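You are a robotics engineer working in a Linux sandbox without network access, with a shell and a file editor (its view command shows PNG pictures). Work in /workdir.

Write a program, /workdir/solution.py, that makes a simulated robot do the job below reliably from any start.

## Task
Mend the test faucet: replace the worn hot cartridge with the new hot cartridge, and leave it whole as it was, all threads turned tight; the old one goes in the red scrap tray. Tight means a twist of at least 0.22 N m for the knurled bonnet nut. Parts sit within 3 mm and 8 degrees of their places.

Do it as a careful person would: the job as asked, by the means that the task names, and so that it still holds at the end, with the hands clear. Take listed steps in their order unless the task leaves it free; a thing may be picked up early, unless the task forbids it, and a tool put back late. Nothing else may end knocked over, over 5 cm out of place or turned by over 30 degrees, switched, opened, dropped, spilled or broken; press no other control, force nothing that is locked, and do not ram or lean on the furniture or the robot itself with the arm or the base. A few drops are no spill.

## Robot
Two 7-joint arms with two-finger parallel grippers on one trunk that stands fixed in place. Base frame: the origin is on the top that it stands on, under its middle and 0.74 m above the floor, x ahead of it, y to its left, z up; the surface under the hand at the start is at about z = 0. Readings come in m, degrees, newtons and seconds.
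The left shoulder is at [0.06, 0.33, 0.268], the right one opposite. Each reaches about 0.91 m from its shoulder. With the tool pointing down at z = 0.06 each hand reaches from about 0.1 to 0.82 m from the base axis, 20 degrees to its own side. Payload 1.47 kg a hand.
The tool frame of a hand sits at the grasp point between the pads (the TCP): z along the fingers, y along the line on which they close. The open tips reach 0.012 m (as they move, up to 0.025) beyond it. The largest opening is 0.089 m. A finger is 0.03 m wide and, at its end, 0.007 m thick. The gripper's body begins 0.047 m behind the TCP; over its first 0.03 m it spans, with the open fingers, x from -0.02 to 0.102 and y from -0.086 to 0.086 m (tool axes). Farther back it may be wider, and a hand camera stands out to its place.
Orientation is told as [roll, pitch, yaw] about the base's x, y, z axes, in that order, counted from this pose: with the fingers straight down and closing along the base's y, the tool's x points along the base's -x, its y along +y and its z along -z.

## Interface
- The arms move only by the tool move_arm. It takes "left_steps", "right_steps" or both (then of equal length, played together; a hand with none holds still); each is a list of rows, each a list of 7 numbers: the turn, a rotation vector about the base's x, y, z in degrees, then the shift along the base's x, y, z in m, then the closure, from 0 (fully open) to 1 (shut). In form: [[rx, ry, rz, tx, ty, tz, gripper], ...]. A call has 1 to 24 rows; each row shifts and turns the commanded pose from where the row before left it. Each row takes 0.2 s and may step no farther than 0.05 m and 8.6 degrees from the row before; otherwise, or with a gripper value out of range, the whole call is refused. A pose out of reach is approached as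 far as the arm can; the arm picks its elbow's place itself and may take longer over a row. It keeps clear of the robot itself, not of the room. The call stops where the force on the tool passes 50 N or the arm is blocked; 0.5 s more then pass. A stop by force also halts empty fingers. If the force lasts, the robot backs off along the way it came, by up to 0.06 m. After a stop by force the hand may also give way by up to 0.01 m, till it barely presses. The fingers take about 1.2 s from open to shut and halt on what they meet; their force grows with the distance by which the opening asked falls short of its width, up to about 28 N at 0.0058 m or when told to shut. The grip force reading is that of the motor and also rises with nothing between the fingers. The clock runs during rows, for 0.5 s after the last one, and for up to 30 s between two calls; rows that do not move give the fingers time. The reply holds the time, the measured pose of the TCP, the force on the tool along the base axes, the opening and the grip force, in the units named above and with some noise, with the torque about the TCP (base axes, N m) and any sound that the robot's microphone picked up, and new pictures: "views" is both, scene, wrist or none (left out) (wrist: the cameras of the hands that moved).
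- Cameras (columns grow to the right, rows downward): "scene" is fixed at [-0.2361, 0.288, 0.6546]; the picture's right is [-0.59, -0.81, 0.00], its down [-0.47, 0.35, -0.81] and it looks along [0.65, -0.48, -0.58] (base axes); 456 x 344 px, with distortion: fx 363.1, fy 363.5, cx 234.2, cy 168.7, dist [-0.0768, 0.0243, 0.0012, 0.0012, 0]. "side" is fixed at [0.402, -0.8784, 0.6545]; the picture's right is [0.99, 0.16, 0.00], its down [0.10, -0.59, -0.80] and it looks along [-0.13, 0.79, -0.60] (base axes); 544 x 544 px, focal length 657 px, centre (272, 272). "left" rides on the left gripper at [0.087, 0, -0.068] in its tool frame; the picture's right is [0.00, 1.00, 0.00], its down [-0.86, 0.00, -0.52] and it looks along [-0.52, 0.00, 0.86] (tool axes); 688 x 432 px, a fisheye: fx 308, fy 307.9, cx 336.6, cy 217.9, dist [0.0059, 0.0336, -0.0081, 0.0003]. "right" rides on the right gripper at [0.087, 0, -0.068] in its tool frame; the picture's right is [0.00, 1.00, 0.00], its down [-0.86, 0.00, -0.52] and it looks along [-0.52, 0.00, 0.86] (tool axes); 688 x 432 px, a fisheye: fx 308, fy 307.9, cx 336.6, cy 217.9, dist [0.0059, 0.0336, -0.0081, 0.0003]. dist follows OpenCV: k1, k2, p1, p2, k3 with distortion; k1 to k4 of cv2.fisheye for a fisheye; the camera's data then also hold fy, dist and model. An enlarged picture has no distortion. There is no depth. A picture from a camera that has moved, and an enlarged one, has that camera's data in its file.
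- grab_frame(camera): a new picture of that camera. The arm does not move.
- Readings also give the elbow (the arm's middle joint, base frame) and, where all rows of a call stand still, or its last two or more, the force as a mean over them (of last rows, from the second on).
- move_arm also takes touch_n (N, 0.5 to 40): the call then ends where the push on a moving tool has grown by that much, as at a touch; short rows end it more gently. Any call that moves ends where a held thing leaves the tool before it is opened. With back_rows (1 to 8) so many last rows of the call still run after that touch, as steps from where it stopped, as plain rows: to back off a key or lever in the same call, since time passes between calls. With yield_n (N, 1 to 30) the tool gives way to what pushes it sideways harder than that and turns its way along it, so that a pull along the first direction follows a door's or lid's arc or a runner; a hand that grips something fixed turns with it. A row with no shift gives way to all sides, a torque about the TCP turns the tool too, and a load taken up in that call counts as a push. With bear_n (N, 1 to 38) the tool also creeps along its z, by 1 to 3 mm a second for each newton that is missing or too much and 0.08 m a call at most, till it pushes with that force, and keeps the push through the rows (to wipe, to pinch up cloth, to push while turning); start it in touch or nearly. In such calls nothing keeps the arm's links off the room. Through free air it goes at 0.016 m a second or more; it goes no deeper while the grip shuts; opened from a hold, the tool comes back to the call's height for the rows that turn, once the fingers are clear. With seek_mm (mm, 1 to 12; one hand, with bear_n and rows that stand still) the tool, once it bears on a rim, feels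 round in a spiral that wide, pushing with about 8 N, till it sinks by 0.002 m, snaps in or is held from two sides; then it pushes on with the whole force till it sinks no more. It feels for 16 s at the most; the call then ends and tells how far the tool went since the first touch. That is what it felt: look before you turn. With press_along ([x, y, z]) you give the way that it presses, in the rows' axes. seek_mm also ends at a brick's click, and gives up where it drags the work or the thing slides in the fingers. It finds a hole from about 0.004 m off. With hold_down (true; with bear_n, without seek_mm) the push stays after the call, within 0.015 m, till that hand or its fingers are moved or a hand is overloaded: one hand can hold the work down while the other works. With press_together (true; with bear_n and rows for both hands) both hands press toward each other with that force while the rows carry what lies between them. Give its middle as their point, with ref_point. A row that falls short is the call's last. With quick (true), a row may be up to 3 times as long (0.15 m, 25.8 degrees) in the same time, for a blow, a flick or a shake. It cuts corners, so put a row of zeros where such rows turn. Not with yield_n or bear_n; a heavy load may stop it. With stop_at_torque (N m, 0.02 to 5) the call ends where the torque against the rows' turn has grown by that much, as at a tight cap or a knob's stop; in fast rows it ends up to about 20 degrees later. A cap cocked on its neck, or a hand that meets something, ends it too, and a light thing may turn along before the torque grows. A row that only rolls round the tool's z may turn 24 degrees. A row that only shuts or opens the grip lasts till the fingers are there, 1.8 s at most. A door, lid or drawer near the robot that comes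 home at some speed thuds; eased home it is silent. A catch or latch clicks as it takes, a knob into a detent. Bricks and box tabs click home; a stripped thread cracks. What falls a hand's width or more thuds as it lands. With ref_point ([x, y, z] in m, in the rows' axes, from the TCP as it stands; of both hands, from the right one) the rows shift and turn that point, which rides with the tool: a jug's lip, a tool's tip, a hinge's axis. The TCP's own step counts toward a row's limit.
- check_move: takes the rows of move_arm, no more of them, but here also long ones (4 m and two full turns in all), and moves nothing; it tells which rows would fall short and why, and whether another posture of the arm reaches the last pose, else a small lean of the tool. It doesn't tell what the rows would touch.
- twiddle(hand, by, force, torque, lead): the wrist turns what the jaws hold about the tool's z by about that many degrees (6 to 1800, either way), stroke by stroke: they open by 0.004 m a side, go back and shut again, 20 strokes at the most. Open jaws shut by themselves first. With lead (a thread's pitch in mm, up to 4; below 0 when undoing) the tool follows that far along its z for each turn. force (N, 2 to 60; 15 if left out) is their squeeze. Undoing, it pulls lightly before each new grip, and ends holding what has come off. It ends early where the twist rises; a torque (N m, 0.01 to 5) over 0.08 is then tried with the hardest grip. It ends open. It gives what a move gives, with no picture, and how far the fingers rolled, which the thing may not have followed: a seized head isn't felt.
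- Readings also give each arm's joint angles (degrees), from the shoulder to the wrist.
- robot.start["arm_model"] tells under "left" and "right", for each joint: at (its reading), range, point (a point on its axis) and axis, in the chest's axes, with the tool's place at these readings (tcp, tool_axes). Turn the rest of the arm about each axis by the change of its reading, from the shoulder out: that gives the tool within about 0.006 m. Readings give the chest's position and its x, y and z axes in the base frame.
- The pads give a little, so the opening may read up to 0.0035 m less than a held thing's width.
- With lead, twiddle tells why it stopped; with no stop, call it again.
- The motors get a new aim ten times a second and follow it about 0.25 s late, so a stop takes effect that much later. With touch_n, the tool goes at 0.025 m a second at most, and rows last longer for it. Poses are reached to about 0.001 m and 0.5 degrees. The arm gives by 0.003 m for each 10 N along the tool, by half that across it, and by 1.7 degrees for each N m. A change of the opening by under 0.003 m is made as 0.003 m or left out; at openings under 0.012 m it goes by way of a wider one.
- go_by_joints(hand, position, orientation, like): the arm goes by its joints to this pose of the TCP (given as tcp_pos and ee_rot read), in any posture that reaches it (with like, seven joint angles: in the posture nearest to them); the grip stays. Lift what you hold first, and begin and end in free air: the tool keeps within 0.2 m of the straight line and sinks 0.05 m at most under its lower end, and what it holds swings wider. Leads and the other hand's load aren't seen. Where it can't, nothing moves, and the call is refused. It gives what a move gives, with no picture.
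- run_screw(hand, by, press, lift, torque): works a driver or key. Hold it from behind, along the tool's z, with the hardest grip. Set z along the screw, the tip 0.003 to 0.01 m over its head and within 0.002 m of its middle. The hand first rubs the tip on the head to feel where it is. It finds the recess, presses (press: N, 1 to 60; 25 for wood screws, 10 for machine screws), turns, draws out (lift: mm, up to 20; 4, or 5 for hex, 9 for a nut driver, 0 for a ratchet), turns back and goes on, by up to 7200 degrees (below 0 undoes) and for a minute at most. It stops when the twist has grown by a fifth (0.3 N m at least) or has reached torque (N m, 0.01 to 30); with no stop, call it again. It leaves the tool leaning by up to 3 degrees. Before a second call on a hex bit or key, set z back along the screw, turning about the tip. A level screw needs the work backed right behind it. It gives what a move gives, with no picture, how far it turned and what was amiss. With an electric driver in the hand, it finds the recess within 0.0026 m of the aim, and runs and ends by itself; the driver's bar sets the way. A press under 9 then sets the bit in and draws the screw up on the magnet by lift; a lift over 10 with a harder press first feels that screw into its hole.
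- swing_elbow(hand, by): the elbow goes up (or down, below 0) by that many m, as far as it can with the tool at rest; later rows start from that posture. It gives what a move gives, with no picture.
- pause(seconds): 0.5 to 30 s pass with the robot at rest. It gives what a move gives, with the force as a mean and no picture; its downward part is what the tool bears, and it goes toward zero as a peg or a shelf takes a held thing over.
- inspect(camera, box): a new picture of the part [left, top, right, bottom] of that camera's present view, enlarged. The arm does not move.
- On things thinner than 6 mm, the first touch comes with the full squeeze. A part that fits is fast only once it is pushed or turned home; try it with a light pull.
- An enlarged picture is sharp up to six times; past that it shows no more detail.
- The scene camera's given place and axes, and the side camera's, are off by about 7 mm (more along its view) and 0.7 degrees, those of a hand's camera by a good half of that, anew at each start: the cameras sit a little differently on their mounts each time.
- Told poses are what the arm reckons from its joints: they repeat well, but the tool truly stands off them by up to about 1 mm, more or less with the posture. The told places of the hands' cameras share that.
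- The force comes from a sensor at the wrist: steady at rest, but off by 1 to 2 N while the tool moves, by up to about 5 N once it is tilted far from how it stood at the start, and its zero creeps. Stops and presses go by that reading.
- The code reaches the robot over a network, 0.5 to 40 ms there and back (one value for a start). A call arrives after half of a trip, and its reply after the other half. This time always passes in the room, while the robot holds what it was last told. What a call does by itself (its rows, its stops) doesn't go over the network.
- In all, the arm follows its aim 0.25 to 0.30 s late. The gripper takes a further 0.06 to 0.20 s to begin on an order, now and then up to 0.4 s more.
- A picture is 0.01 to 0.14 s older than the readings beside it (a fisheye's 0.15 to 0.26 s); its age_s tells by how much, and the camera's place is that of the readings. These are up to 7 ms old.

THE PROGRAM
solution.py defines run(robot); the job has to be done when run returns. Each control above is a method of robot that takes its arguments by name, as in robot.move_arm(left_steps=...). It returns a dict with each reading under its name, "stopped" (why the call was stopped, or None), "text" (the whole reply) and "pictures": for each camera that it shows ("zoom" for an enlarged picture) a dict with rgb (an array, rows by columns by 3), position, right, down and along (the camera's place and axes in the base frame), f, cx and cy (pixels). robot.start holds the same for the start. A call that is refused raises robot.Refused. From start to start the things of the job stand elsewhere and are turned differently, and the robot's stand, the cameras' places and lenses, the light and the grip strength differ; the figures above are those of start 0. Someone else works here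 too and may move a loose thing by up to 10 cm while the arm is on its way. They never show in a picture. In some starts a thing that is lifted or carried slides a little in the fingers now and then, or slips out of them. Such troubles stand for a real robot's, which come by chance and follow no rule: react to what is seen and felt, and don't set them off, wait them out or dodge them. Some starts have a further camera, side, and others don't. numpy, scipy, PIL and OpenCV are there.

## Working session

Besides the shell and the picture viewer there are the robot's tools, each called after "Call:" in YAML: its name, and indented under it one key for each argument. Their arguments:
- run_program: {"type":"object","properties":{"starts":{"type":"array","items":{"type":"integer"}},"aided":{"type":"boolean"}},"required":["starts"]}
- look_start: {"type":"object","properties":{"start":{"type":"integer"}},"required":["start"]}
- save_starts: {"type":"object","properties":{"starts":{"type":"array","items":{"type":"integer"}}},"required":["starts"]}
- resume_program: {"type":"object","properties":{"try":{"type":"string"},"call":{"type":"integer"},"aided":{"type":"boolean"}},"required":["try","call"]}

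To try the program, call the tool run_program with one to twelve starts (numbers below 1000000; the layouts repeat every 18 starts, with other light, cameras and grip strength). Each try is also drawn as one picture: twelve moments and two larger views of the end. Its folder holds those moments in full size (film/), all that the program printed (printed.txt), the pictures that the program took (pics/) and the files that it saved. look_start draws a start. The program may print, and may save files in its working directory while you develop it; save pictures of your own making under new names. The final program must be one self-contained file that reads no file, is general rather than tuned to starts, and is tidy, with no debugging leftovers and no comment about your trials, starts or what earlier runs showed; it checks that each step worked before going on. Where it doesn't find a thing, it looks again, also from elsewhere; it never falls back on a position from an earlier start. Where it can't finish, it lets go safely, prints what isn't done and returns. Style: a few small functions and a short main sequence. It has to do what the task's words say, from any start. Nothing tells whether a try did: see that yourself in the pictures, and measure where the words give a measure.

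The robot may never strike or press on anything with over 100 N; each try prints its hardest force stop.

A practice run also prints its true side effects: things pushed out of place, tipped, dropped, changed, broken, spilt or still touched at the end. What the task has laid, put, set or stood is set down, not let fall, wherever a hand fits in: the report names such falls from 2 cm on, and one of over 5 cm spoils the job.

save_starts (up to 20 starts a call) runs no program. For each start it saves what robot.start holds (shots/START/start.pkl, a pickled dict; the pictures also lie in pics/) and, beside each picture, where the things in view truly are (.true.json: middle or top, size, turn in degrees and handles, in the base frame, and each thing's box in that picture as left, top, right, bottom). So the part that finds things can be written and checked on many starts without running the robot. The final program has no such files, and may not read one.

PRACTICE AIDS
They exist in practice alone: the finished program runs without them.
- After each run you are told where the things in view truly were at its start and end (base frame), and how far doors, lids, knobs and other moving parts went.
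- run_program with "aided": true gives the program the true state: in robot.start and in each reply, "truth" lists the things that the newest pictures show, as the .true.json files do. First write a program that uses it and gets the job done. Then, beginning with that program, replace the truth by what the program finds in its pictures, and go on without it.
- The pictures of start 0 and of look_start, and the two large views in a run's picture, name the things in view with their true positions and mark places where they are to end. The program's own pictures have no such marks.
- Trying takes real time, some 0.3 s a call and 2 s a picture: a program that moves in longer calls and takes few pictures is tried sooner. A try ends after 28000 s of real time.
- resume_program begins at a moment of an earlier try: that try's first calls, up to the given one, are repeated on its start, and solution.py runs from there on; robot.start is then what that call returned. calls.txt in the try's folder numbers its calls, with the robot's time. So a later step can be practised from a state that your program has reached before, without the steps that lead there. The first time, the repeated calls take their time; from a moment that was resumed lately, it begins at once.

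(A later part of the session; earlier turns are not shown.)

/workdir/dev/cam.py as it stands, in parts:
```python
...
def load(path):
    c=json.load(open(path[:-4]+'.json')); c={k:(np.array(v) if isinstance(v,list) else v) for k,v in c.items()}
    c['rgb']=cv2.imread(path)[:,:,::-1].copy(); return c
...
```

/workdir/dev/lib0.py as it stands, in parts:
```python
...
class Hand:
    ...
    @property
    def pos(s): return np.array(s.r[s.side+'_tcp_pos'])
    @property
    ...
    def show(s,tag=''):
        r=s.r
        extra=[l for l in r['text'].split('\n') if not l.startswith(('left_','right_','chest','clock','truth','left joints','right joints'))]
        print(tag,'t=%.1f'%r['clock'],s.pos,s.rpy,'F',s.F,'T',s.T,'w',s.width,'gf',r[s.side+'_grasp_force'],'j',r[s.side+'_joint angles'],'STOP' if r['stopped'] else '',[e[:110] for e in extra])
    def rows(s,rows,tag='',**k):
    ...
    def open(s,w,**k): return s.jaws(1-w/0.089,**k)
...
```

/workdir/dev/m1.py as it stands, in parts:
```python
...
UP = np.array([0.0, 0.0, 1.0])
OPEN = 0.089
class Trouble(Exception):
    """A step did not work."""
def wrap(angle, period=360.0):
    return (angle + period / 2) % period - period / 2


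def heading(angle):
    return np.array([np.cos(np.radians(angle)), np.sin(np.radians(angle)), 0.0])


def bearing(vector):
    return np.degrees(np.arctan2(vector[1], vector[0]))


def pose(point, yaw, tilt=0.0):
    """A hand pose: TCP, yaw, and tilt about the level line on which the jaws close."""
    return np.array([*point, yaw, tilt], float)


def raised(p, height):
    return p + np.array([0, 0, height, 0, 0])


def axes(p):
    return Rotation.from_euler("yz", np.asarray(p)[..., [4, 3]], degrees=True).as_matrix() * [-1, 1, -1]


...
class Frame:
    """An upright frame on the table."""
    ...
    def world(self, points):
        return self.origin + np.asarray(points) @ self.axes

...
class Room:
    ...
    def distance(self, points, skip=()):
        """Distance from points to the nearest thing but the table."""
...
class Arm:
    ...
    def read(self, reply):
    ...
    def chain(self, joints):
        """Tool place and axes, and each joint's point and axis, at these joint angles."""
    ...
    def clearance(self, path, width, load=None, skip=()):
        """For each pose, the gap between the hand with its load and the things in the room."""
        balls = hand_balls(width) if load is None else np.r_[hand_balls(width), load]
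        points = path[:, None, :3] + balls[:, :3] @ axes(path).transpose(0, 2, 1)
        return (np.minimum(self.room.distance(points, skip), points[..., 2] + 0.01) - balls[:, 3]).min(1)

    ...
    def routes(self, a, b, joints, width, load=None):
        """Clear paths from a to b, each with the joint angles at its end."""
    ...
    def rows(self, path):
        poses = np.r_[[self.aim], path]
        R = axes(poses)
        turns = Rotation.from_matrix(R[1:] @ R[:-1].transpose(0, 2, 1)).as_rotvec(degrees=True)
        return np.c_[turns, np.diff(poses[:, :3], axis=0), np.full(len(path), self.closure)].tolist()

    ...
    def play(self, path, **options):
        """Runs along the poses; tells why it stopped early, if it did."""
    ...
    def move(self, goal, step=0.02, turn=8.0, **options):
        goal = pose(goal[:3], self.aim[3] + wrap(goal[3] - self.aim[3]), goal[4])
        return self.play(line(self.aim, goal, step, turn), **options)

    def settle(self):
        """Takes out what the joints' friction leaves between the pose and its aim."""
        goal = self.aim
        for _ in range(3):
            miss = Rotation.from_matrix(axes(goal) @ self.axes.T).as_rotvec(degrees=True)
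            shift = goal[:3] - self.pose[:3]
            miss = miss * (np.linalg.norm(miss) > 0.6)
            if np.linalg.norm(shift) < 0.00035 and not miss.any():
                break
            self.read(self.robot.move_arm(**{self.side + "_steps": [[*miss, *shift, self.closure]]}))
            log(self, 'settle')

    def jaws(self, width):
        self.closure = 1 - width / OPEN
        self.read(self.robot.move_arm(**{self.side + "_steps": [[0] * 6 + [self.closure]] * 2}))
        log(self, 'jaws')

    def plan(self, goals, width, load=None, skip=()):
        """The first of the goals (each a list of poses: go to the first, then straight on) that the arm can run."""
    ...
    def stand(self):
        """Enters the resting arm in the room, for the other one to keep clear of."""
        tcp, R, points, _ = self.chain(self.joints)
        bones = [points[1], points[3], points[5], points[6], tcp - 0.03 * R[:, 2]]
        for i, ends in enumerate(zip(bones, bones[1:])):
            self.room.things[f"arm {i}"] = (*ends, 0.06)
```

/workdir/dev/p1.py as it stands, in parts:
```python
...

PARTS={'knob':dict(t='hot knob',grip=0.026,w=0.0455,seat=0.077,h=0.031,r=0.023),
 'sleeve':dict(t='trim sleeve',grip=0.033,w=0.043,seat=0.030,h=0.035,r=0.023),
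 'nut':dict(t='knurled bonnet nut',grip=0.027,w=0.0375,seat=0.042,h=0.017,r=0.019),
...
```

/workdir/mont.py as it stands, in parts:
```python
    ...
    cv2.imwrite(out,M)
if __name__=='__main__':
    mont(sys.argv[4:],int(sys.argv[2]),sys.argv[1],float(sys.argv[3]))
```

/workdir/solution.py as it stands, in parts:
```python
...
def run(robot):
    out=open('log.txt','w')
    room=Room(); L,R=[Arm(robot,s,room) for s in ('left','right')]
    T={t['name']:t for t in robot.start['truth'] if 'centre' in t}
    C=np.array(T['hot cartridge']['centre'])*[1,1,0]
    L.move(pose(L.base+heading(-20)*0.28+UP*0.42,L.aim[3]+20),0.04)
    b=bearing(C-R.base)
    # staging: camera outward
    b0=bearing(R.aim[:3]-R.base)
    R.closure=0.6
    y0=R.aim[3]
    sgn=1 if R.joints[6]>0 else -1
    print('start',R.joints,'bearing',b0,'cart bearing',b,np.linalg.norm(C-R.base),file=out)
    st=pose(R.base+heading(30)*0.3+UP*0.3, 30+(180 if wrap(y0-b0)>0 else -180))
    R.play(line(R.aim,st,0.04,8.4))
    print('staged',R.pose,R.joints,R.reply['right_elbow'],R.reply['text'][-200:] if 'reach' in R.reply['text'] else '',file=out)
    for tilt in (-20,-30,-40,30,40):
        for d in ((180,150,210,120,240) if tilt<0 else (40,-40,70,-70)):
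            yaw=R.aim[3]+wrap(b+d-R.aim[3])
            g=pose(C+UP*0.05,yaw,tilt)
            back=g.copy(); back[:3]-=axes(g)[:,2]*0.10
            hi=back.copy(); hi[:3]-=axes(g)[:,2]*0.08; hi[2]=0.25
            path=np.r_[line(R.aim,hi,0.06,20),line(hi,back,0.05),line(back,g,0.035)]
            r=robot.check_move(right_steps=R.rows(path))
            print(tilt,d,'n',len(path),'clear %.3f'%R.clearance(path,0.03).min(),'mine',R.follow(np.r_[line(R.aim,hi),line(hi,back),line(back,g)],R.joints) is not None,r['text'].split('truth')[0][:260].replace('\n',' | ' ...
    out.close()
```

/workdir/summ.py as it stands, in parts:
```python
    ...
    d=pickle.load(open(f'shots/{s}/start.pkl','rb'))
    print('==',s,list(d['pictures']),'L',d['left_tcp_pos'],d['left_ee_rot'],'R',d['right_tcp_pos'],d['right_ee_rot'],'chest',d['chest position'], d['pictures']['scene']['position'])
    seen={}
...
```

```bash
cd /workdir && python3 - <<'EOF'
import re
s=open('dev/m1.py').read()
a=s.index('    def settle(self):'); b=s.index('    def jaws(self')
s=s[:a]+s[b:]
open('dev/m2.py','w').write(s)
EOF
cat > dev/p2.py <<'EOF'
import time, traceback
LOG=open('log.txt','w'); DATA=[]
def say(*a): print(*a,file=LOG,flush=True)
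def log(arm, tag=''):
    r=arm.reply
    extra=[l[:200] for l in r['text'].split('\n') if not l.startswith(('left_','right_','chest','clock','truth','left joints','right joints'))]
    say(f"  {arm.side[0]} {tag} t={r['clock']:.1f}",arm.pose.round(4).tolist(),'F',arm.force.tolist(),'T',arm.torque.tolist(),'w',arm.width,'j',arm.joints.round().astype(int).tolist(),extra)

PARTS={'knob':dict(t='hot knob',grip=0.026,w=0.0455,seat=0.077,h=0.031,r=0.023),
 'sleeve':dict(t='trim sleeve',grip=0.033,w=0.045,seat=0.030,h=0.035,r=0.023),
 'nut':dict(t='knurled bonnet nut',grip=0.027,w=0.0375,seat=0.042,h=0.017,r=0.019),
 'old':dict(t='worn hot cartridge',grip=0.05,w=0.012,seat=0.034,h=0.056,r=0.012),
 'new':dict(t='hot cartridge',grip=0.05,w=0.012,seat=0.034,h=0.056,r=0.012)}
KNOWN={}
def keep(arm,r,tag,name):
    for k,p in r['pictures'].items():
        p=dict(p); p['rgb']=cv2.imencode('.png',p['rgb'])[1]
        DATA.append(dict(tag=tag,name=name,kind=k,pic=p,pose=arm.pose.copy(),axes=arm.axes.copy(),width=arm.width,truth=r.get('truth'),side=arm.side,clock=r.get('clock',arm.reply['clock'])))
def zoom(arm,r,point,radius):
    c=r['pictures'][arm.side]
    q=np.array([c['right'],c['down'],c['along']])@(point-np.array(c['position']))
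    t=np.arctan2(np.hypot(*q[:2]),q[2]); uv=np.array([c['cx'],c['cy']])+c['f']*t*q[:2]/np.hypot(*q[:2]); s=c['f']*radius/np.linalg.norm(q)
    box=np.clip(np.r_[uv-s,uv+s],0,[688,432,688,432]).round().astype(int).tolist()
    return arm.robot.inspect(camera=arm.side,box=box)
def truth(arm,name,room,tag='',z=False):
    r=arm.robot.grab_frame(camera=arm.side); keep(arm,r,tag,name)
    if name is None: return r
    ts=[t for t in r['truth'] if t['name']==PARTS[name]['t'] and np.linalg.norm(np.array(t['centre'][:2])-room.faucet.world([0.2,0,0])[:2])>0.005]
    for t in ts:
        c=np.array(t['centre'])
        say('TRUTH',tag,name,t['centre'],t['yaw'],t['tilt'],'in hand',(arm.axes.T@(c-arm.pose[:3])*1000).round(1),'dyaw',round(wrap(t['yaw']-arm.pose[3]),1))
        KNOWN[name]=t
        if z:
            try: zr=zoom(arm,r,c,0.04); zr['truth']=r['truth']; keep(arm,zr,tag,name)
            except arm.robot.Refused: pass
    if not ts: say('TRUTH',tag,name,'unseen')
    return KNOWN.get(name)
def load_of(name):
    p=PARTS[name]
    return np.array([[0,0,p['grip']-p['r']*0.8,p['r']]])
def travel(arm,goals,width,load=None,skip=()):
    t=time.time()
    path,goal=arm.plan(goals,width,load,skip)
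    if path is None: raise Trouble('no route')
    say('   route',len(path),'top %.2f'%path[:,2].max(),'plan %.1fs'%(time.time()-t),goal[-1].round(3).tolist())
    why=arm.play(path)
    if why: raise Trouble(why)
    return goal
def yaws(best,step=15): return [best+d for d in sorted(range(-180,180,step),key=abs)]
def grip(arm,name):
    arm.jaws(0)
    if abs(arm.width-PARTS[name]['w'])>0.004: raise Trouble('bad grip')
def chk(why):
    if why: raise Trouble(why)
def spots(arm,room):
    u,v=np.meshgrid(np.arange(-0.3,0.5,0.01),np.arange(-0.3,0.1,0.01))
    p=room.faucet.world(np.c_[u.ravel(),v.ravel(),0*u.ravel()+0.02])
    ok=(room.distance(p)>0.055)&(np.linalg.norm(p-arm.base,axis=1)>0.25)&(np.linalg.norm(p-arm.base*[1,-1,1],axis=1)>0.25)&(np.linalg.norm(p-arm.base,axis=1)<0.68)&(np.linalg.norm(p,axis=1)>0.14)
    p=p[ok]*[1,1,0]
    p=p[np.argsort(np.linalg.norm(p-room.faucet.origin,axis=1))]
    out=[]
    for q in p:
        if all(np.linalg.norm(q-o)>0.03 for o in out): out.append(q)
    return out
def park(arm,name,room,places=None,z=0):
    p=PARTS[name]; tl=arm.aim[4]
    gs=([pose(s+UP*(z+p['grip']+0.04),y,tl),pose(s+UP*(z+p['grip']+0.005),y,tl)] for s in (places or spots(arm,room)[:30]) for y in yaws(arm.aim[3],30))
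    g=travel(arm,gs,p['w']+0.02,load_of(name),('tray',))
    truth(arm,name,room,'carried',1)
    chk(arm.move(raised(g[1],0.004),touch_n=4))
    why=arm.move(raised(g[1],-0.012),0.002,touch_n=3)
    arm.jaws(p['w']+0.02); arm.move(raised(arm.aim,0.07))
    t=truth(arm,name,room,'parked'); c=np.array(t['centre'])*[1,1,0]
    room.things[name]=(c,c+UP*(p['h']-0.015),p['r']+0.002)
def take_off(arm,name,room,ys):
    p=PARTS[name]; H=room.faucet.origin
    arm.jaws(p['w']+0.016)
    g=travel(arm,([pose(H+UP*0.155,y),pose(H+UP*(p['seat']+p['grip']),y)] for y in ys),p['w']+0.016,skip=('valve',))
    truth(arm,name,room,'seated',1)
    arm.move(raised(g[1],0.03)); chk(arm.move(g[1],touch_n=5))
    grip(arm,name)
    if name=='nut':
        for k in range(14):
            chk(arm.move(arm.aim+[0,0,0.0005,120,0],turn=20))
            if k>=7:
                chk(arm.move(raised(arm.aim,0.003),0.0015))
                if arm.force[2]>-2.5: break
                arm.move(raised(arm.aim,-0.003))
            arm.jaws(0.048); chk(arm.move(raised(g[1],0.0005*(k+1)),turn=20)); grip(arm,name)
    chk(arm.move(raised(arm.aim,0.008),0.002))
    chk(arm.move(pose(H+UP*(0.11+p['grip']),*arm.aim[3:]),0.01))
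    truth(arm,name,room,'lifted')
def pick(arm,name,room,ys=None,tilts=(0,-20,-30,20,30)):
    p=PARTS[name]
    arm.jaws(p['w']+0.02)
    for k in range(4):
        t=KNOWN[name]; c=np.array([*t['centre'][:2],0])
        if t['tilt']>10: raise Trouble('tumbled')
        room.things.pop(name,None)
        yy=ys(t) if ys else yaws(arm.aim[3],30)
        g=travel(arm,([pose(c+UP*(p['grip']+0.07),y,tl),pose(c+UP*p['grip'],y,tl)] for tl in tilts for y in yy),p['w']+0.02)
        t=truth(arm,name,room,'above',1)
        if np.linalg.norm(t['centre'][:2]-c[:2])>0.002: say('MOVED',name); continue
        chk(arm.move(g[1],touch_n=5))
        t=truth(arm,name,room,'down')
        if np.linalg.norm(t['centre'][:2]-c[:2])>0.003: say('MOVED late',name); arm.move(g[0]); continue
        grip(arm,name); chk(arm.move(raised(g[1],0.04),0.01)); return truth(arm,name,room,'picked')
    raise Trouble('pick')
def put_on(arm,name,room,ys):
    p=PARTS[name]; H=room.faucet.origin
    g=travel(arm,([pose(H+UP*(0.11+p['grip']),y)] for y in ys),p['w'],load_of(name),('valve',))
    truth(arm,name,room,'carried',1)
    arm.move(pose(H+UP*((0.064 if name=='new' else 0.096)+p['grip']),*arm.aim[3:]))
    seat=pose(H+UP*(p['seat']+p['grip']),*arm.aim[3:])
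    arm.move(raised(seat,-0.003),0.003,touch_n=4)
    say('GAP',name,arm.pose[2]-seat[2]); truth(arm,name,room,'touched')
    if name=='knob':
        for i in range(3):
            if arm.move(raised(arm.aim,-0.008),0.001,touch_n=20): break
        truth(arm,name,room,'pushed')
    if name=='nut':
        y0=arm.aim[3]
        for k in range(14):
            why=arm.move(arm.aim+[0,0,-0.0005,-120,0],turn=20 if k<7 else 8,stop_at_torque=0.15)
            if why: break
            arm.jaws(0.048); chk(arm.move(pose(seat[:3]+UP*max(0,0.004-0.0005*k),y0),turn=20)); grip(arm,name)
        for i in range(12):
            if abs(arm.torque[2])>0.4: break
            arm.move(arm.aim+[0,0,0,-3,0])
    arm.jaws(p['w']+0.016); arm.move(pose(H+UP*0.155,*arm.aim[3:])); truth(arm,name,room,'fitted',1)
def rest(arm,room):
    s=1 if arm.side=='left' else -1
    turn=arm.aim[3]-bearing(arm.aim[:3]-arm.base)
    turn=wrap(turn); turn=np.copysign(max(abs(turn),60),turn)
    gs=[[pose(arm.base+heading(s*b)*r+UP*0.42,s*b+y)] for b,r in ((20,0.26),(0,0.26),(-15,0.26)) for y in (turn,-turn,180)]
    gs=[g for g in gs if arm.clearance(np.array(g),OPEN)[0]>0.03]
    travel(arm,gs,arm.width); arm.stand()
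def survey(arm,room):
    H=room.faucet.origin; out=bearing(H-arm.base)+180
    s=np.sign(wrap(arm.aim[3]-out))
    for z,d in ((0.33,135),(0.33,45),(0.33,-45),(0.33,-135),(0.22,-110),(0.18,0),(0.14,110)):
        try: travel(arm,[[pose(H+UP*z,out+s*d+e)] for e in (0,-20,20,-40,40)],arm.width)
        except Trouble as e: say('survey view',z,d,e); continue
        arm.robot.pause(seconds=0.5); truth(arm,None,room,'survey')
def setup(robot):
    room=Room(); arms=[Arm(robot,s,room) for s in ('left','right')]
    T={t['name']:t for t in robot.start['truth'] if 'centre' in t}
    room.faucet=Frame(T['hot knob']['centre'],T['hot knob']['yaw']); fy=room.faucet.yaw
    lf=T['leaflet']; room.leaflet=Frame(np.array(lf['centre'])-0.0965*heading(lf['yaw']+90),lf['yaw'])
    main,other=sorted(arms,key=lambda a:np.linalg.norm(a.base-room.faucet.world([0.1,0,0])))
    tray=room.faucet.world([0.38,-0.06,0]); room.things['tray']=(tray-0.02*heading(fy),tray+0.02*heading(fy),0.04)
    h=room.faucet.world([-0.17,-0.08,-0.02]); room.things['holder']=(h,h,0.04)
    rest(other,room); survey(main,room)
    for d in [dict(truth=robot.start['truth'])]+DATA:
        for t in d['truth']:
            if t['name']=='hot cartridge': KNOWN['new']=t
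    c=np.array(KNOWN['new']['centre'])*[1,1,0]
    room.things['new']=(c,c+UP*0.045,0.014)
    return room,main,fy,tray
def fetch_new(main,room):
    lug=lambda t:[t['yaw'],t['yaw']+180]
    try: pick(main,'new',room,lug,(0,))
    except Trouble as e:
        if 'route' not in str(e): raise
        say('RELAY')
        pick(main,'new',room); park(main,'new',room)
        pick(main,'new',room,lug,(0,))
def whole(robot):
        room,main,fy,tray=setup(robot)
        lo=[fy-45,fy-30,fy-60,fy-75]
        take_off(main,'knob',room,[fy]); park(main,'knob',room)
        take_off(main,'sleeve',room,[fy]); park(main,'sleeve',room)
        lo=[y for y in lo if abs(wrap(y+60-bearing(room.faucet.origin-main.base)))>75][0]
        take_off(main,'nut',room,[lo]); park(main,'nut',room)
        take_off(main,'old',room,[fy])
        for t in robot.grab_frame(camera=main.side)['truth']:
            if t['name']=='red scrap tray' and 'top' in t: tray=np.array(t['top'])*[1,1,0]; say('TRAY',tray)
        park(main,'old',room,[tray],0.004)
        fetch_new(main,room)
        put_on(main,'new',room,[fy])
        pick(main,'nut',room); put_on(main,'nut',room,[lo+120])
        pick(main,'sleeve',room); put_on(main,'sleeve',room,[fy])
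        pick(main,'knob',room,lambda t:[t['yaw']+d for d in (0,45,-45,90,-90,180)]); put_on(main,'knob',room,[fy])
def short(robot):
        room,main,fy,tray=setup(robot)
        take_off(main,'knob',room,[fy]); park(main,'knob',room)
        pick(main,'new',room); park(main,'new',room)
        pick(main,'knob',room,lambda t:[t['yaw']+d for d in (0,45,-45,90,-90,180)]); put_on(main,'knob',room,[fy])
MODE=whole
def run(robot):
    try:
        MODE(robot); say('DONE'); print('DONE')
    except Trouble as e:
        say('FAILED',e,traceback.format_exc()[-900:]); print('FAILED',e)
        robot.pause(seconds=3)
        for s in ('left','right'):
            a=Arm(robot,s,None); a.read(robot.pause(seconds=0.5)); keep(a,robot.grab_frame(camera=s),'failed',None)
    pickle.dump(DATA,open('data.pkl','wb'))
EOF
cat > dev/mock.py <<'EOF'
"""Offline stand-in: kinematics only, to test routes."""
import sys,pickle,json,glob,os,numpy as np
from scipy.spatial.transform import Rotation
os.chdir('/tmp')
class Mock:
    class Refused(Exception): pass
    def __init__(s,n,G):
        s.G=G; s.start=pickle.load(open(f'/workdir/shots/{n}/start.pkl','rb')); s.T={}
        for f in glob.glob(f'/workdir/shots/{n}/pics/*.true.json'):
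            for t in json.load(open(f))['things']:
                if 'centre' in t and t['name']!='trim sleeve': s.T[t['name']]=t
        H=s.T['hot knob']['centre']
        for k,p in G['PARTS'].items():
            if k not in('new','knob'): s.T[p['t']]=dict(name=p['t'],centre=[H[0],H[1],p['seat']+p['h']/2],yaw=s.T['hot knob']['yaw'],tilt=0)
        s.start['truth']=[dict(t) for t in s.T.values()]
        s.arms={k:G['Arm'](s,k,G['Room']()) for k in('left','right')}
        s.r=dict(s.start); s.held=None; s.order=['knob','sleeve','nut','old']; s.r['pictures']={}
    def reply(s):
        r=dict(s.r); r['truth']=[dict(t) for t in s.T.values()]; r['text']='every row is in reach'; return r
    def check_move(s,**k): return s.reply()
    def pause(s,seconds): return s.reply()
    def grab_frame(s,camera): return s.reply()
    def move_arm(s,left_steps=None,right_steps=None,**o):
        side='left' if left_steps else 'right'; a=s.arms[side]; rows=np.array(left_steps or right_steps); G=s.G
        assert len(rows)<=24 and (np.linalg.norm(rows[:,3:6],axis=1)<=0.05).all()
        p,R,j=a.pose[:3].copy(),a.axes,a.joints; p0,R0=p.copy(),R
        for row in rows:
            R=Rotation.from_rotvec(row[:3],degrees=True).as_matrix()@R; p=p+row[3:6]
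            for _ in range(10):
                tcp,Q,pts,ln=a.chain(j); m=np.r_[p-tcp,0.3*Rotation.from_matrix(R@Q.T).as_rotvec()]
                J=np.c_[np.cross(ln,tcp-pts),0.3*ln].T; j=j+np.degrees(J.T@np.linalg.solve(J@J.T+1e-4*np.eye(6),m))
        s.r[side+'_tcp_pos']=p.tolist(); s.r[side+'_ee_rot']=Rotation.from_matrix(R*[-1,1,-1]).as_euler('xyz',degrees=True).tolist(); s.r[side+'_joint angles']=j.tolist()
        s.r['clock']+=0.2*len(rows)+0.5
        w=(1-rows[-1,6])*0.089
        if s.held:
            t=s.T[G['PARTS'][s.held]['t']]; t['centre']=(p+R@R0.T@(np.array(t['centre'])-p0)).tolist(); t['yaw']+=Rotation.from_matrix(R@R0.T).as_euler('xyz',degrees=True)[2]
            if w>0: 
                if np.hypot(*(p[:2]-s.start['truth'][[t['name'] for t in s.start['truth']].index('hot knob')]['centre'][:2]))<0.003: t['centre'][2]=G['PARTS'][s.held]['seat']+G['PARTS'][s.held]['h']/2
                s.held=None
        elif w==0:
            s.held=min(G['PARTS'],key=lambda k:np.linalg.norm(np.array(s.T[G['PARTS'][k]['t']]['centre'])+[0,0,G['PARTS'][k]['grip']-G['PARTS'][k]['h']/2]-p))
        s.r[side+'_width']=G['PARTS'][s.held]['w'] if s.held else w
        a.read(s.r); return s.reply()
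if __name__=='__main__':
    src=open('/workdir/solution.py').read()
    for n in map(int,sys.argv[1:]):
        G={}; exec(src.replace("'log.txt'",f"'mock{n}.txt'").replace('        if z:\n','        if 0:\n'),G); m=Mock(n,G); print(n,end=' '); G['run'](m)
        L=open(f'mock{n}.txt').read().split('\n')
        print('   clock',round(m.r['clock']),'relay' if any('RELAY' in l for l in L) else '',[l for l in L if 'survey view' in l],'max plan',max(float(l.split('plan ')[1].split('s')[0]) for l in L if 'route' in l and 'plan' in l))
        print('   parked',[ (l.split()[2],np.round(eval(l[l.index('['):l.index(']')+1])[:2],2).tolist()) for l in L if 'TRUTH parked' in l])
        if 'FAILED' in '\n'.join(L): print('\n'.join(l for l in L[-14:] if 'File' in l))
EOF
cat dev/m2.py dev/p2.py > solution.py && time python3 dev/mock.py 0 1 2 3 4 5 6 7 8 9 10 11 12 13 14 16 17
```

```text
0 DONE
   clock 309  [] max plan 0.0
   parked [('knob', [0.21, -0.12]), ('sleeve', [0.22, 0.06]), ('nut', [0.15, -0.06]), ('old', [0.51, -0.35])]
1 DONE
   clock 322  [] max plan 0.2
   parked [('knob', [0.13, 0.05]), ('sleeve', [0.19, 0.11]), ('nut', [0.31, -0.3]), ('old', [0.44, -0.35])]
2 DONE
   clock 309  [] max plan 0.0
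   parked [('knob', [0.38, 0.29]), ('sleeve', [0.43, 0.35]), ('nut', [0.58, 0.33]), ('old', [0.14, -0.01])]
3 DONE
   clock 321  [] max plan 0.0
   parked [('knob', [0.21, -0.12]), ('sleeve', [0.15, -0.06]), ('nut', [0.17, 0.09]), ('old', [0.51, -0.35])]
4 DONE
   clock 343 relay [] max plan 1.6
   parked [('knob', [0.13, -0.05]), ('sleeve', [0.25, -0.17]), ('nut', [0.31, -0.23]), ('old', [0.44, -0.28]), ('new', [0.46, -0.18])]
5 DONE
   clock 331 relay [] max plan 1.4
   parked [('knob', [0.16, -0.1]), ('sleeve', [0.27, -0.01]), ('nut', [0.36, -0.02]), ('old', [0.21, -0.51]), ('new', [0.33, 0.05])]
6 DONE
   clock 338  [] max plan 0.0
   parked [('knob', [0.17, -0.08]), ('sleeve', [0.28, -0.21]), ('nut', [0.35, -0.26]), ('old', [0.47, -0.32])]
7 DONE
   clock 342 relay [] max plan 0.1
   parked [('knob', [0.16, -0.1]), ('sleeve', [0.27, -0.01]), ('nut', [0.36, -0.02]), ('old', [0.21, -0.51]), ('new', [0.33, 0.05])]
8 DONE
   clock 385 relay [] max plan 7.2
   parked [('knob', [0.42, -0.21]), ('sleeve', [0.31, -0.37]), ('nut', [0.51, -0.21]), ('old', [0.4, -0.32]), ('new', [-0.08, -0.12])]
9 DONE
   clock 316  [] max plan 0.0
   parked [('knob', [0.37, 0.28]), ('sleeve', [0.54, 0.3]), ('nut', [0.59, 0.23]), ('old', [0.14, -0.01])]
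10 FAILED no route
   clock 167 relay [] max plan 0.8
   parked [('knob', [0.17, -0.08]), ('sleeve', [0.16, 0.08]), ('nut', [0.22, 0.13]), ('old', [0.47, -0.32]), ('new', [0.28, -0.21])]
  File "<string>", line 295, in travel
  File "<string>", line 443, in run
  File "<string>", line 430, in whole
  File "<string>", line 418, in fetch_new
  File "<string>", line 352, in pick
  File "<string>", line 295, in travel
11 FAILED no route
   clock 129  [] max plan 0.0
   parked [('knob', [0.38, 0.29]), ('sleeve', [0.54, 0.3]), ('nut', [0.43, 0.35])]
  File "<string>", line 443, in run
  File "<string>", line 429, in whole
  File "<string>", line 319, in park
  File "<string>", line 295, in travel
12 DONE
   clock 338  [] max plan 0.1
   parked [('knob', [0.13, 0.05]), ('sleeve', [0.2, 0.1]), ('nut', [0.32, -0.3]), ('old', [0.44, -0.35])]
13 DONE
   clock 316  [] max plan 0.0
   parked [('knob', [0.2, 0.04]), ('sleeve', [0.27, 0.1]), ('nut', [0.23, -0.15]), ('old', [0.51, -0.35])]
14 FAILED no route
   clock 290  [] max plan 0.1
   parked [('knob', [0.21, -0.12]), ('sleeve', [0.15, -0.06]), ('nut', [0.18, 0.09]), ('old', [0.51, -0.35])]
  File "<string>", line 443, in run
  File "<string>", line 433, in whole
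  File "<string>", line 362, in put_on
  File "<string>", line 295, in travel
16 FAILED no route
   clock 149 relay [] max plan 0.0
   parked [('knob', [0.38, 0.29]), ('sleeve', [0.54, 0.3]), ('nut', [0.43, 0.35]), ('old', [0.14, -0.01])]
  File "<string>", line 295, in travel
  File "<string>", line 443, in run
  File "<string>", line 430, in whole
  File "<string>", line 417, in fetch_new
  File "<string>", line 352, in pick
  File "<string>", line 295, in travel
17 DONE
   clock 311  [] max plan 0.0
   parked [('knob', [0.38, 0.29]), ('sleeve', [0.43, 0.35]), ('nut', [0.59, 0.33]), ('old', [0.14, -0.01])]
real	0m59.667s
user	0m59.338s
sys	0m0.175s
```

```bash
cd /workdir && sed 's/^MODE=whole/MODE=short/' dev/p2.py | cat dev/m2.py - > solution.py
```

```text
(no output)
```

Call:
run_program:
  starts: [18,19,20,21,22,23,24,25,26,27,30,31]
  aided: true

```text
start 18: the program ran to its end; ended at 92 s after 92 calls; force stops 0; side effects: none; picture: runs/014_start18/film.png
truly, at the start (base frame, m): hot cartridge middle [0.15, 0.081, 0.028], turned 33.0 degrees; trim sleeve middle [0.283, -0.042, 0.048], turned -45.0 degrees; trim sleeve middle [0.424, -0.184, 0.048], turned -45.0 degrees; hot knob middle [0.283, -0.042, 0.092], turned -45.0 degrees; cold knob middle [0.424, -0.184, 0.092], turned -45.0 degrees; red scrap tray top [0.509, -0.353, 0.004], turned -45.0 degrees; leaflet middle [0.53, 0.108, 0.133], turned -51.0 degrees; red scrap tray middle [0.509, -0.353, 0.011], turned -45.0 degrees
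truly, at the end (base frame, m): hot cartridge middle [0.198, 0.042, 0.028], turned 33.0 degrees; trim sleeve middle [0.283, -0.042, 0.048], turned -45.0 degrees; trim sleeve middle [0.424, -0.184, 0.048], turned -45.0 degrees; hot knob middle [0.283, -0.042, 0.094], turned -45.0 degrees; cold knob middle [0.424, -0.184, 0.092], turned -45.0 degrees; red scrap tray top [0.509, -0.353, 0.004], turned -45.0 degrees; leaflet middle [0.53, 0.108, 0.133], turned -51.0 degrees; red scrap tray middle [0.509, -0.353, 0.011], turned -45.0 degrees
DONE

start 19: the program ran to its end; ended at 90 s after 92 calls; force stops 0; side effects: none; picture: runs/014_start19/film.png
truly, at the start (base frame, m): hot cartridge middle [0.257, 0.077, 0.028], turned 86.0 degrees; trim sleeve middle [0.212, -0.042, 0.048], turned -45.0 degrees; trim sleeve middle [0.354, -0.184, 0.048], turned -45.0 degrees; hot knob middle [0.212, -0.042, 0.092], turned -45.0 degrees; cold knob middle [0.354, -0.184, 0.092], turned -45.0 degrees; red scrap tray top [0.439, -0.353, 0.004], turned -45.0 degrees; leaflet middle [0.526, 0.006, 0.133], turned -42.0 degrees; red scrap tray middle [0.439, -0.353, 0.011], turned -45.0 degrees
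truly, at the end (base frame, m): hot cartridge middle [0.198, 0.1, 0.028], turned 86.0 degrees; trim sleeve middle [0.212, -0.042, 0.048], turned -45.0 degrees; trim sleeve middle [0.354, -0.184, 0.048], turned -45.0 degrees; hot knob middle [0.212, -0.042, 0.094], turned -45.0 degrees; cold knob middle [0.354, -0.184, 0.092], turned -45.0 degrees; red scrap tray top [0.439, -0.353, 0.004], turned -45.0 degrees; leaflet middle [0.526, 0.006, 0.133], turned -42.0 degrees; red scrap tray middle [0.439, -0.353, 0.011], turned -45.0 degrees
DONE

start 20: the program ran to its end; ended at 110 s after 95 calls; force stops 0; side effects: none; picture: runs/014_start20/film.png
truly, at the start (base frame, m): hot cartridge middle [0.564, 0.25, 0.028], turned 35.0 degrees; trim sleeve middle [0.453, 0.212, 0.048], turned -135.0 degrees; trim sleeve middle [0.311, 0.071, 0.048], turned -135.0 degrees; hot knob middle [0.453, 0.212, 0.092], turned -135.0 degrees; cold knob middle [0.311, 0.071, 0.092], turned -135.0 degrees; red scrap tray top [0.141, -0.014, 0.004], turned -135.0 degrees; leaflet middle [0.561, 0.006, 0.133], turned -131.0 degrees
truly, at the end (base frame, m): hot cartridge middle [0.537, 0.298, 0.028], turned 34.0 degrees; trim sleeve middle [0.453, 0.212, 0.048], turned -135.0 degrees; cold cartridge middle [0.311, 0.071, 0.062], turned -135.0 degrees; trim sleeve middle [0.311, 0.071, 0.048], turned -135.0 degrees; hot knob middle [0.453, 0.212, 0.092], turned -135.0 degrees; cold knob middle [0.311, 0.071, 0.092], turned -135.0 degrees; red scrap tray top [0.141, -0.014, 0.004], turned -135.0 degrees; leaflet middle [0.561, 0.006, 0.133], turned -131.0 degrees; red scrap tray middle [0.141, -0.014, 0.011], turned -135.0 degrees
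DONE

start 21: the program ran to its end; ended at 93 s after 92 calls; force stops 0; side effects: none; picture: runs/014_start21/film.png
truly, at the start (base frame, m): hot cartridge middle [0.244, 0.082, 0.028], turned 55.0 degrees; trim sleeve middle [0.283, -0.042, 0.048], turned -45.0 degrees; trim sleeve middle [0.424, -0.184, 0.048], turned -45.0 degrees; hot knob middle [0.283, -0.042, 0.092], turned -45.0 degrees; cold knob middle [0.424, -0.184, 0.092], turned -45.0 degrees; red scrap tray top [0.509, -0.353, 0.004], turned -45.0 degrees; leaflet middle [0.5, 0.022, 0.133], turned -44.0 degrees; red scrap tray middle [0.509, -0.353, 0.011], turned -45.0 degrees
truly, at the end (base frame, m): hot cartridge middle [0.197, 0.043, 0.028], turned 55.0 degrees; trim sleeve middle [0.283, -0.042, 0.048], turned -45.0 degrees; trim sleeve middle [0.424, -0.184, 0.048], turned -45.0 degrees; hot knob middle [0.283, -0.042, 0.094], turned -45.0 degrees; cold knob middle [0.424, -0.184, 0.092], turned -45.0 degrees; red scrap tray top [0.509, -0.353, 0.004], turned -45.0 degrees; leaflet middle [0.5, 0.022, 0.133], turned -44.0 degrees; red scrap tray middle [0.509, -0.353, 0.011], turned -45.0 degrees
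DONE

start 22: the program ran to its end; ended at 51 s after 48 calls; force stops 0; side effects: none; picture: runs/014_start22/film.png
truly, at the start (base frame, m): hot cartridge middle [0.158, -0.249, 0.028], turned -60.0 degrees; trim sleeve middle [0.212, 0.028, 0.048], turned -45.0 degrees; trim sleeve middle [0.354, -0.113, 0.048], turned -45.0 degrees; hot knob middle [0.212, 0.028, 0.092], turned -45.0 degrees; cold knob middle [0.354, -0.113, 0.092], turned -45.0 degrees; red scrap tray top [0.439, -0.283, 0.004], turned -45.0 degrees; red scrap tray middle [0.439, -0.283, 0.011], turned -45.0 degrees; leaflet middle [0.516, -0.023, 0.133], turned -43.0 degrees
truly, at the end (base frame, m): hot cartridge middle [0.158, -0.249, 0.028], turned -60.0 degrees; trim sleeve middle [0.212, 0.028, 0.048], turned -45.0 degrees; cold cartridge middle [0.354, -0.113, 0.062], turned -45.0 degrees; trim sleeve middle [0.354, -0.113, 0.048], turned -45.0 degrees; knurled bonnet nut middle [0.212, 0.028, 0.051], turned -45.0 degrees; hot knob middle [0.045, -0.093, 0.023], turned -77.0 degrees; cold knob middle [0.354, -0.113, 0.092], turned -45.0 degrees; worn hot cartridge middle [0.212, 0.028, 0.062], turned -45.0 degrees; red scrap tray top [0.439, -0.283, 0.004], turned -45.0 degrees; leaflet middle [0.516, -0.023, 0.133], turned -43.0 degrees; red scrap tray middle [0.439, -0.283, 0.011], turned -45.0 degrees
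FAILED stopped in row 8 (right hand): the held thing left the tool; the commanded pose is now the measured one

start 23: the program ran to its end; ended at 104 s after 94 calls; force stops 0; side effects: none; picture: runs/014_start23/film.png
truly, at the start (base frame, m): hot cartridge middle [0.031, -0.184, 0.028], turned 68.0 degrees; trim sleeve middle [0.27, -0.13, 0.048], turned -90.0 degrees; trim sleeve middle [0.27, -0.33, 0.048], turned -90.0 degrees; hot knob middle [0.27, -0.13, 0.092], turned -90.0 degrees; cold knob middle [0.27, -0.33, 0.092], turned -90.0 degrees; red scrap tray top [0.21, -0.51, 0.004], turned -90.0 degrees; leaflet middle [0.5, -0.362, 0.133], turned -94.0 degrees; red scrap tray middle [0.21, -0.51, 0.011], turned -90.0 degrees
truly, at the end (base frame, m): hot cartridge middle [0.27, -0.01, 0.028], turned 67.0 degrees; trim sleeve middle [0.27, -0.13, 0.048], turned -90.0 degrees; trim sleeve middle [0.27, -0.33, 0.048], turned -90.0 degrees; hot knob middle [0.27, -0.13, 0.094], turned -90.0 degrees; cold knob middle [0.27, -0.33, 0.092], turned -90.0 degrees; red scrap tray top [0.21, -0.51, 0.004], turned -90.0 degrees; leaflet middle [0.5, -0.362, 0.133], turned -94.0 degrees; red scrap tray middle [0.21, -0.51, 0.011], turned -90.0 degrees
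DONE

start 24: the program ran to its end; ended at 97 s after 94 calls; force stops 0; side effects: none; picture: runs/014_start24/film.png
truly, at the start (base frame, m): hot cartridge middle [0.175, 0.115, 0.028], turned 110.0 degrees; trim sleeve middle [0.247, -0.007, 0.048], turned -45.0 degrees; trim sleeve middle [0.389, -0.148, 0.048], turned -45.0 degrees; hot knob middle [0.247, -0.007, 0.092], turned -45.0 degrees; cold knob middle [0.389, -0.148, 0.092], turned -45.0 degrees; red scrap tray top [0.474, -0.318, 0.004], turned -45.0 degrees; leaflet middle [0.526, 0.109, 0.133], turned -52.0 degrees; red scrap tray middle [0.474, -0.318, 0.011], turned -45.0 degrees
truly, at the end (base frame, m): hot cartridge middle [0.162, 0.079, 0.028], turned 110.0 degrees; trim sleeve middle [0.247, -0.007, 0.048], turned -45.0 degrees; trim sleeve middle [0.389, -0.148, 0.048], turned -45.0 degrees; hot knob middle [0.247, -0.007, 0.092], turned -45.0 degrees; cold knob middle [0.389, -0.148, 0.092], turned -45.0 degrees; red scrap tray top [0.474, -0.318, 0.004], turned -45.0 degrees; leaflet middle [0.526, 0.109, 0.133], turned -52.0 degrees; red scrap tray middle [0.474, -0.318, 0.011], turned -45.0 degrees
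DONE

start 25: the program ran to its end; ended at 78 s after 64 calls; force stops 0; side effects: faucet hot cartridge is still touched; picture: runs/014_start25/film.png
truly, at the start (base frame, m): hot cartridge middle [0.088, -0.22, 0.028], turned 66.0 degrees; trim sleeve middle [0.27, -0.13, 0.048], turned -90.0 degrees; trim sleeve middle [0.27, -0.33, 0.048], turned -90.0 degrees; hot knob middle [0.27, -0.13, 0.092], turned -90.0 degrees; cold knob middle [0.27, -0.33, 0.092], turned -90.0 degrees; red scrap tray top [0.21, -0.51, 0.004], turned -90.0 degrees; leaflet middle [0.472, -0.332, 0.133], turned -95.0 degrees; red scrap tray middle [0.21, -0.51, 0.011], turned -90.0 degrees
truly, at the end (base frame, m): hot cartridge middle [0.088, -0.221, 0.028], turned 66.0 degrees; trim sleeve middle [0.27, -0.13, 0.048], turned -90.0 degrees; cold cartridge middle [0.27, -0.33, 0.062], turned -90.0 degrees; trim sleeve middle [0.27, -0.33, 0.048], turned -90.0 degrees; hot knob middle [0.162, -0.1, 0.016], turned -90.0 degrees; cold knob middle [0.27, -0.33, 0.092], turned -90.0 degrees; worn hot cartridge middle [0.27, -0.13, 0.062], turned -90.0 degrees; red scrap tray top [0.21, -0.51, 0.004], turned -90.0 degrees; red scrap tray middle [0.21, -0.51, 0.011], turned -90.0 degrees; leaflet middle [0.472, -0.332, 0.133], turned -95.0 degrees
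FAILED bad grip

start 26: the program ran to its end; ended at 97 s after 76 calls; force stops 0; side effects: none; picture: runs/014_start26/film.png
truly, at the start (base frame, m): hot cartridge middle [0.096, -0.204, 0.028], turned 9.0 degrees; trim sleeve middle [0.177, -0.007, 0.048], turned -45.0 degrees; trim sleeve middle [0.318, -0.148, 0.048], turned -45.0 degrees; hot knob middle [0.177, -0.007, 0.092], turned -45.0 degrees; cold knob middle [0.318, -0.148, 0.092], turned -45.0 degrees; red scrap tray top [0.403, -0.318, 0.004], turned -45.0 degrees; leaflet middle [0.493, 0.03, 0.133], turned -41.0 degrees; red scrap tray middle [0.403, -0.318, 0.011], turned -45.0 degrees
truly, at the end (base frame, m): hot cartridge middle [-0.077, -0.119, 0.028], turned 69.0 degrees; trim sleeve middle [0.177, -0.007, 0.048], turned -45.0 degrees; cold cartridge middle [0.318, -0.148, 0.062], turned -45.0 degrees; trim sleeve middle [0.318, -0.148, 0.048], turned -45.0 degrees; hot knob middle [0.425, -0.212, 0.016], turned -75.0 degrees; cold knob middle [0.318, -0.148, 0.092], turned -45.0 degrees; worn hot cartridge middle [0.177, -0.007, 0.062], turned -45.0 degrees; red scrap tray top [0.403, -0.318, 0.004], turned -45.0 degrees
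FAILED no route

start 27: the program ran to its end; ended at 99 s after 94 calls; force stops 0; side effects: none; picture: runs/014_start27/film.png
truly, at the start (base frame, m): hot cartridge middle [0.439, 0.314, 0.028], turned -169.0 degrees; trim sleeve middle [0.453, 0.212, 0.048], turned -135.0 degrees; trim sleeve middle [0.311, 0.071, 0.048], turned -135.0 degrees; hot knob middle [0.453, 0.212, 0.092], turned -135.0 degrees; cold knob middle [0.311, 0.071, 0.092], turned -135.0 degrees; red scrap tray top [0.141, -0.014, 0.004], turned -135.0 degrees; leaflet middle [0.613, -0.02, 0.133], turned -140.0 degrees; red scrap tray middle [0.141, -0.014, 0.011], turned -135.0 degrees
truly, at the end (base frame, m): hot cartridge middle [0.537, 0.297, 0.028], turned -169.0 degrees; trim sleeve middle [0.453, 0.212, 0.048], turned -135.0 degrees; trim sleeve middle [0.311, 0.071, 0.048], turned -135.0 degrees; hot knob middle [0.453, 0.212, 0.092], turned -135.0 degrees; cold knob middle [0.311, 0.071, 0.092], turned -135.0 degrees; red scrap tray top [0.141, -0.014, 0.004], turned -135.0 degrees; leaflet middle [0.613, -0.02, 0.133], turned -140.0 degrees; red scrap tray middle [0.141, -0.014, 0.011], turned -135.0 degrees
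DONE

start 30: the program ran to its end; ended at 120 s after 98 calls; force stops 0; side effects: none; picture: runs/014_start30/film.png
truly, at the start (base frame, m): hot cartridge middle [0.271, -0.248, 0.028], turned 152.0 degrees; trim sleeve middle [0.212, -0.042, 0.048], turned -45.0 degrees; trim sleeve middle [0.354, -0.184, 0.048], turned -45.0 degrees; hot knob middle [0.212, -0.042, 0.092], turned -45.0 degrees; cold knob middle [0.354, -0.184, 0.092], turned -45.0 degrees; red scrap tray top [0.439, -0.353, 0.004], turned -45.0 degrees; leaflet middle [0.54, -0.024, 0.133], turned -48.0 degrees; red scrap tray middle [0.439, -0.353, 0.011], turned -45.0 degrees
truly, at the end (base frame, m): hot cartridge middle [0.198, 0.1, 0.028], turned 122.0 degrees; trim sleeve middle [0.212, -0.042, 0.048], turned -45.0 degrees; trim sleeve middle [0.354, -0.184, 0.048], turned -45.0 degrees; hot knob middle [0.212, -0.042, 0.094], turned -45.0 degrees; cold knob middle [0.354, -0.184, 0.092], turned -45.0 degrees; red scrap tray top [0.439, -0.353, 0.004], turned -45.0 degrees; leaflet middle [0.54, -0.024, 0.133], turned -48.0 degrees; red scrap tray middle [0.439, -0.353, 0.011], turned -45.0 degrees
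DONE

start 31: the program ran to its end; ended at 93 s after 100 calls; force stops 0; side effects: none; picture: runs/014_start31/film.png
truly, at the start (base frame, m): hot cartridge middle [0.177, -0.101, 0.028], turned 37.0 degrees; trim sleeve middle [0.283, -0.042, 0.048], turned -45.0 degrees; trim sleeve middle [0.424, -0.184, 0.048], turned -45.0 degrees; hot knob middle [0.283, -0.042, 0.092], turned -45.0 degrees; cold knob middle [0.424, -0.184, 0.092], turned -45.0 degrees; red scrap tray top [0.509, -0.353, 0.004], turned -45.0 degrees; leaflet middle [0.583, -0.051, 0.133], turned -55.0 degrees; red scrap tray middle [0.509, -0.353, 0.011], turned -45.0 degrees
truly, at the end (base frame, m): hot cartridge middle [0.205, -0.12, 0.028], turned 37.0 degrees; trim sleeve middle [0.283, -0.042, 0.048], turned -45.0 degrees; trim sleeve middle [0.424, -0.184, 0.048], turned -45.0 degrees; hot knob middle [0.283, -0.042, 0.094], turned -44.0 degrees; cold knob middle [0.424, -0.184, 0.092], turned -45.0 degrees; red scrap tray top [0.509, -0.353, 0.004], turned -45.0 degrees; leaflet middle [0.583, -0.051, 0.133], turned -55.0 degrees; red scrap tray middle [0.509, -0.353, 0.011], turned -45.0 degrees
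DONE
```

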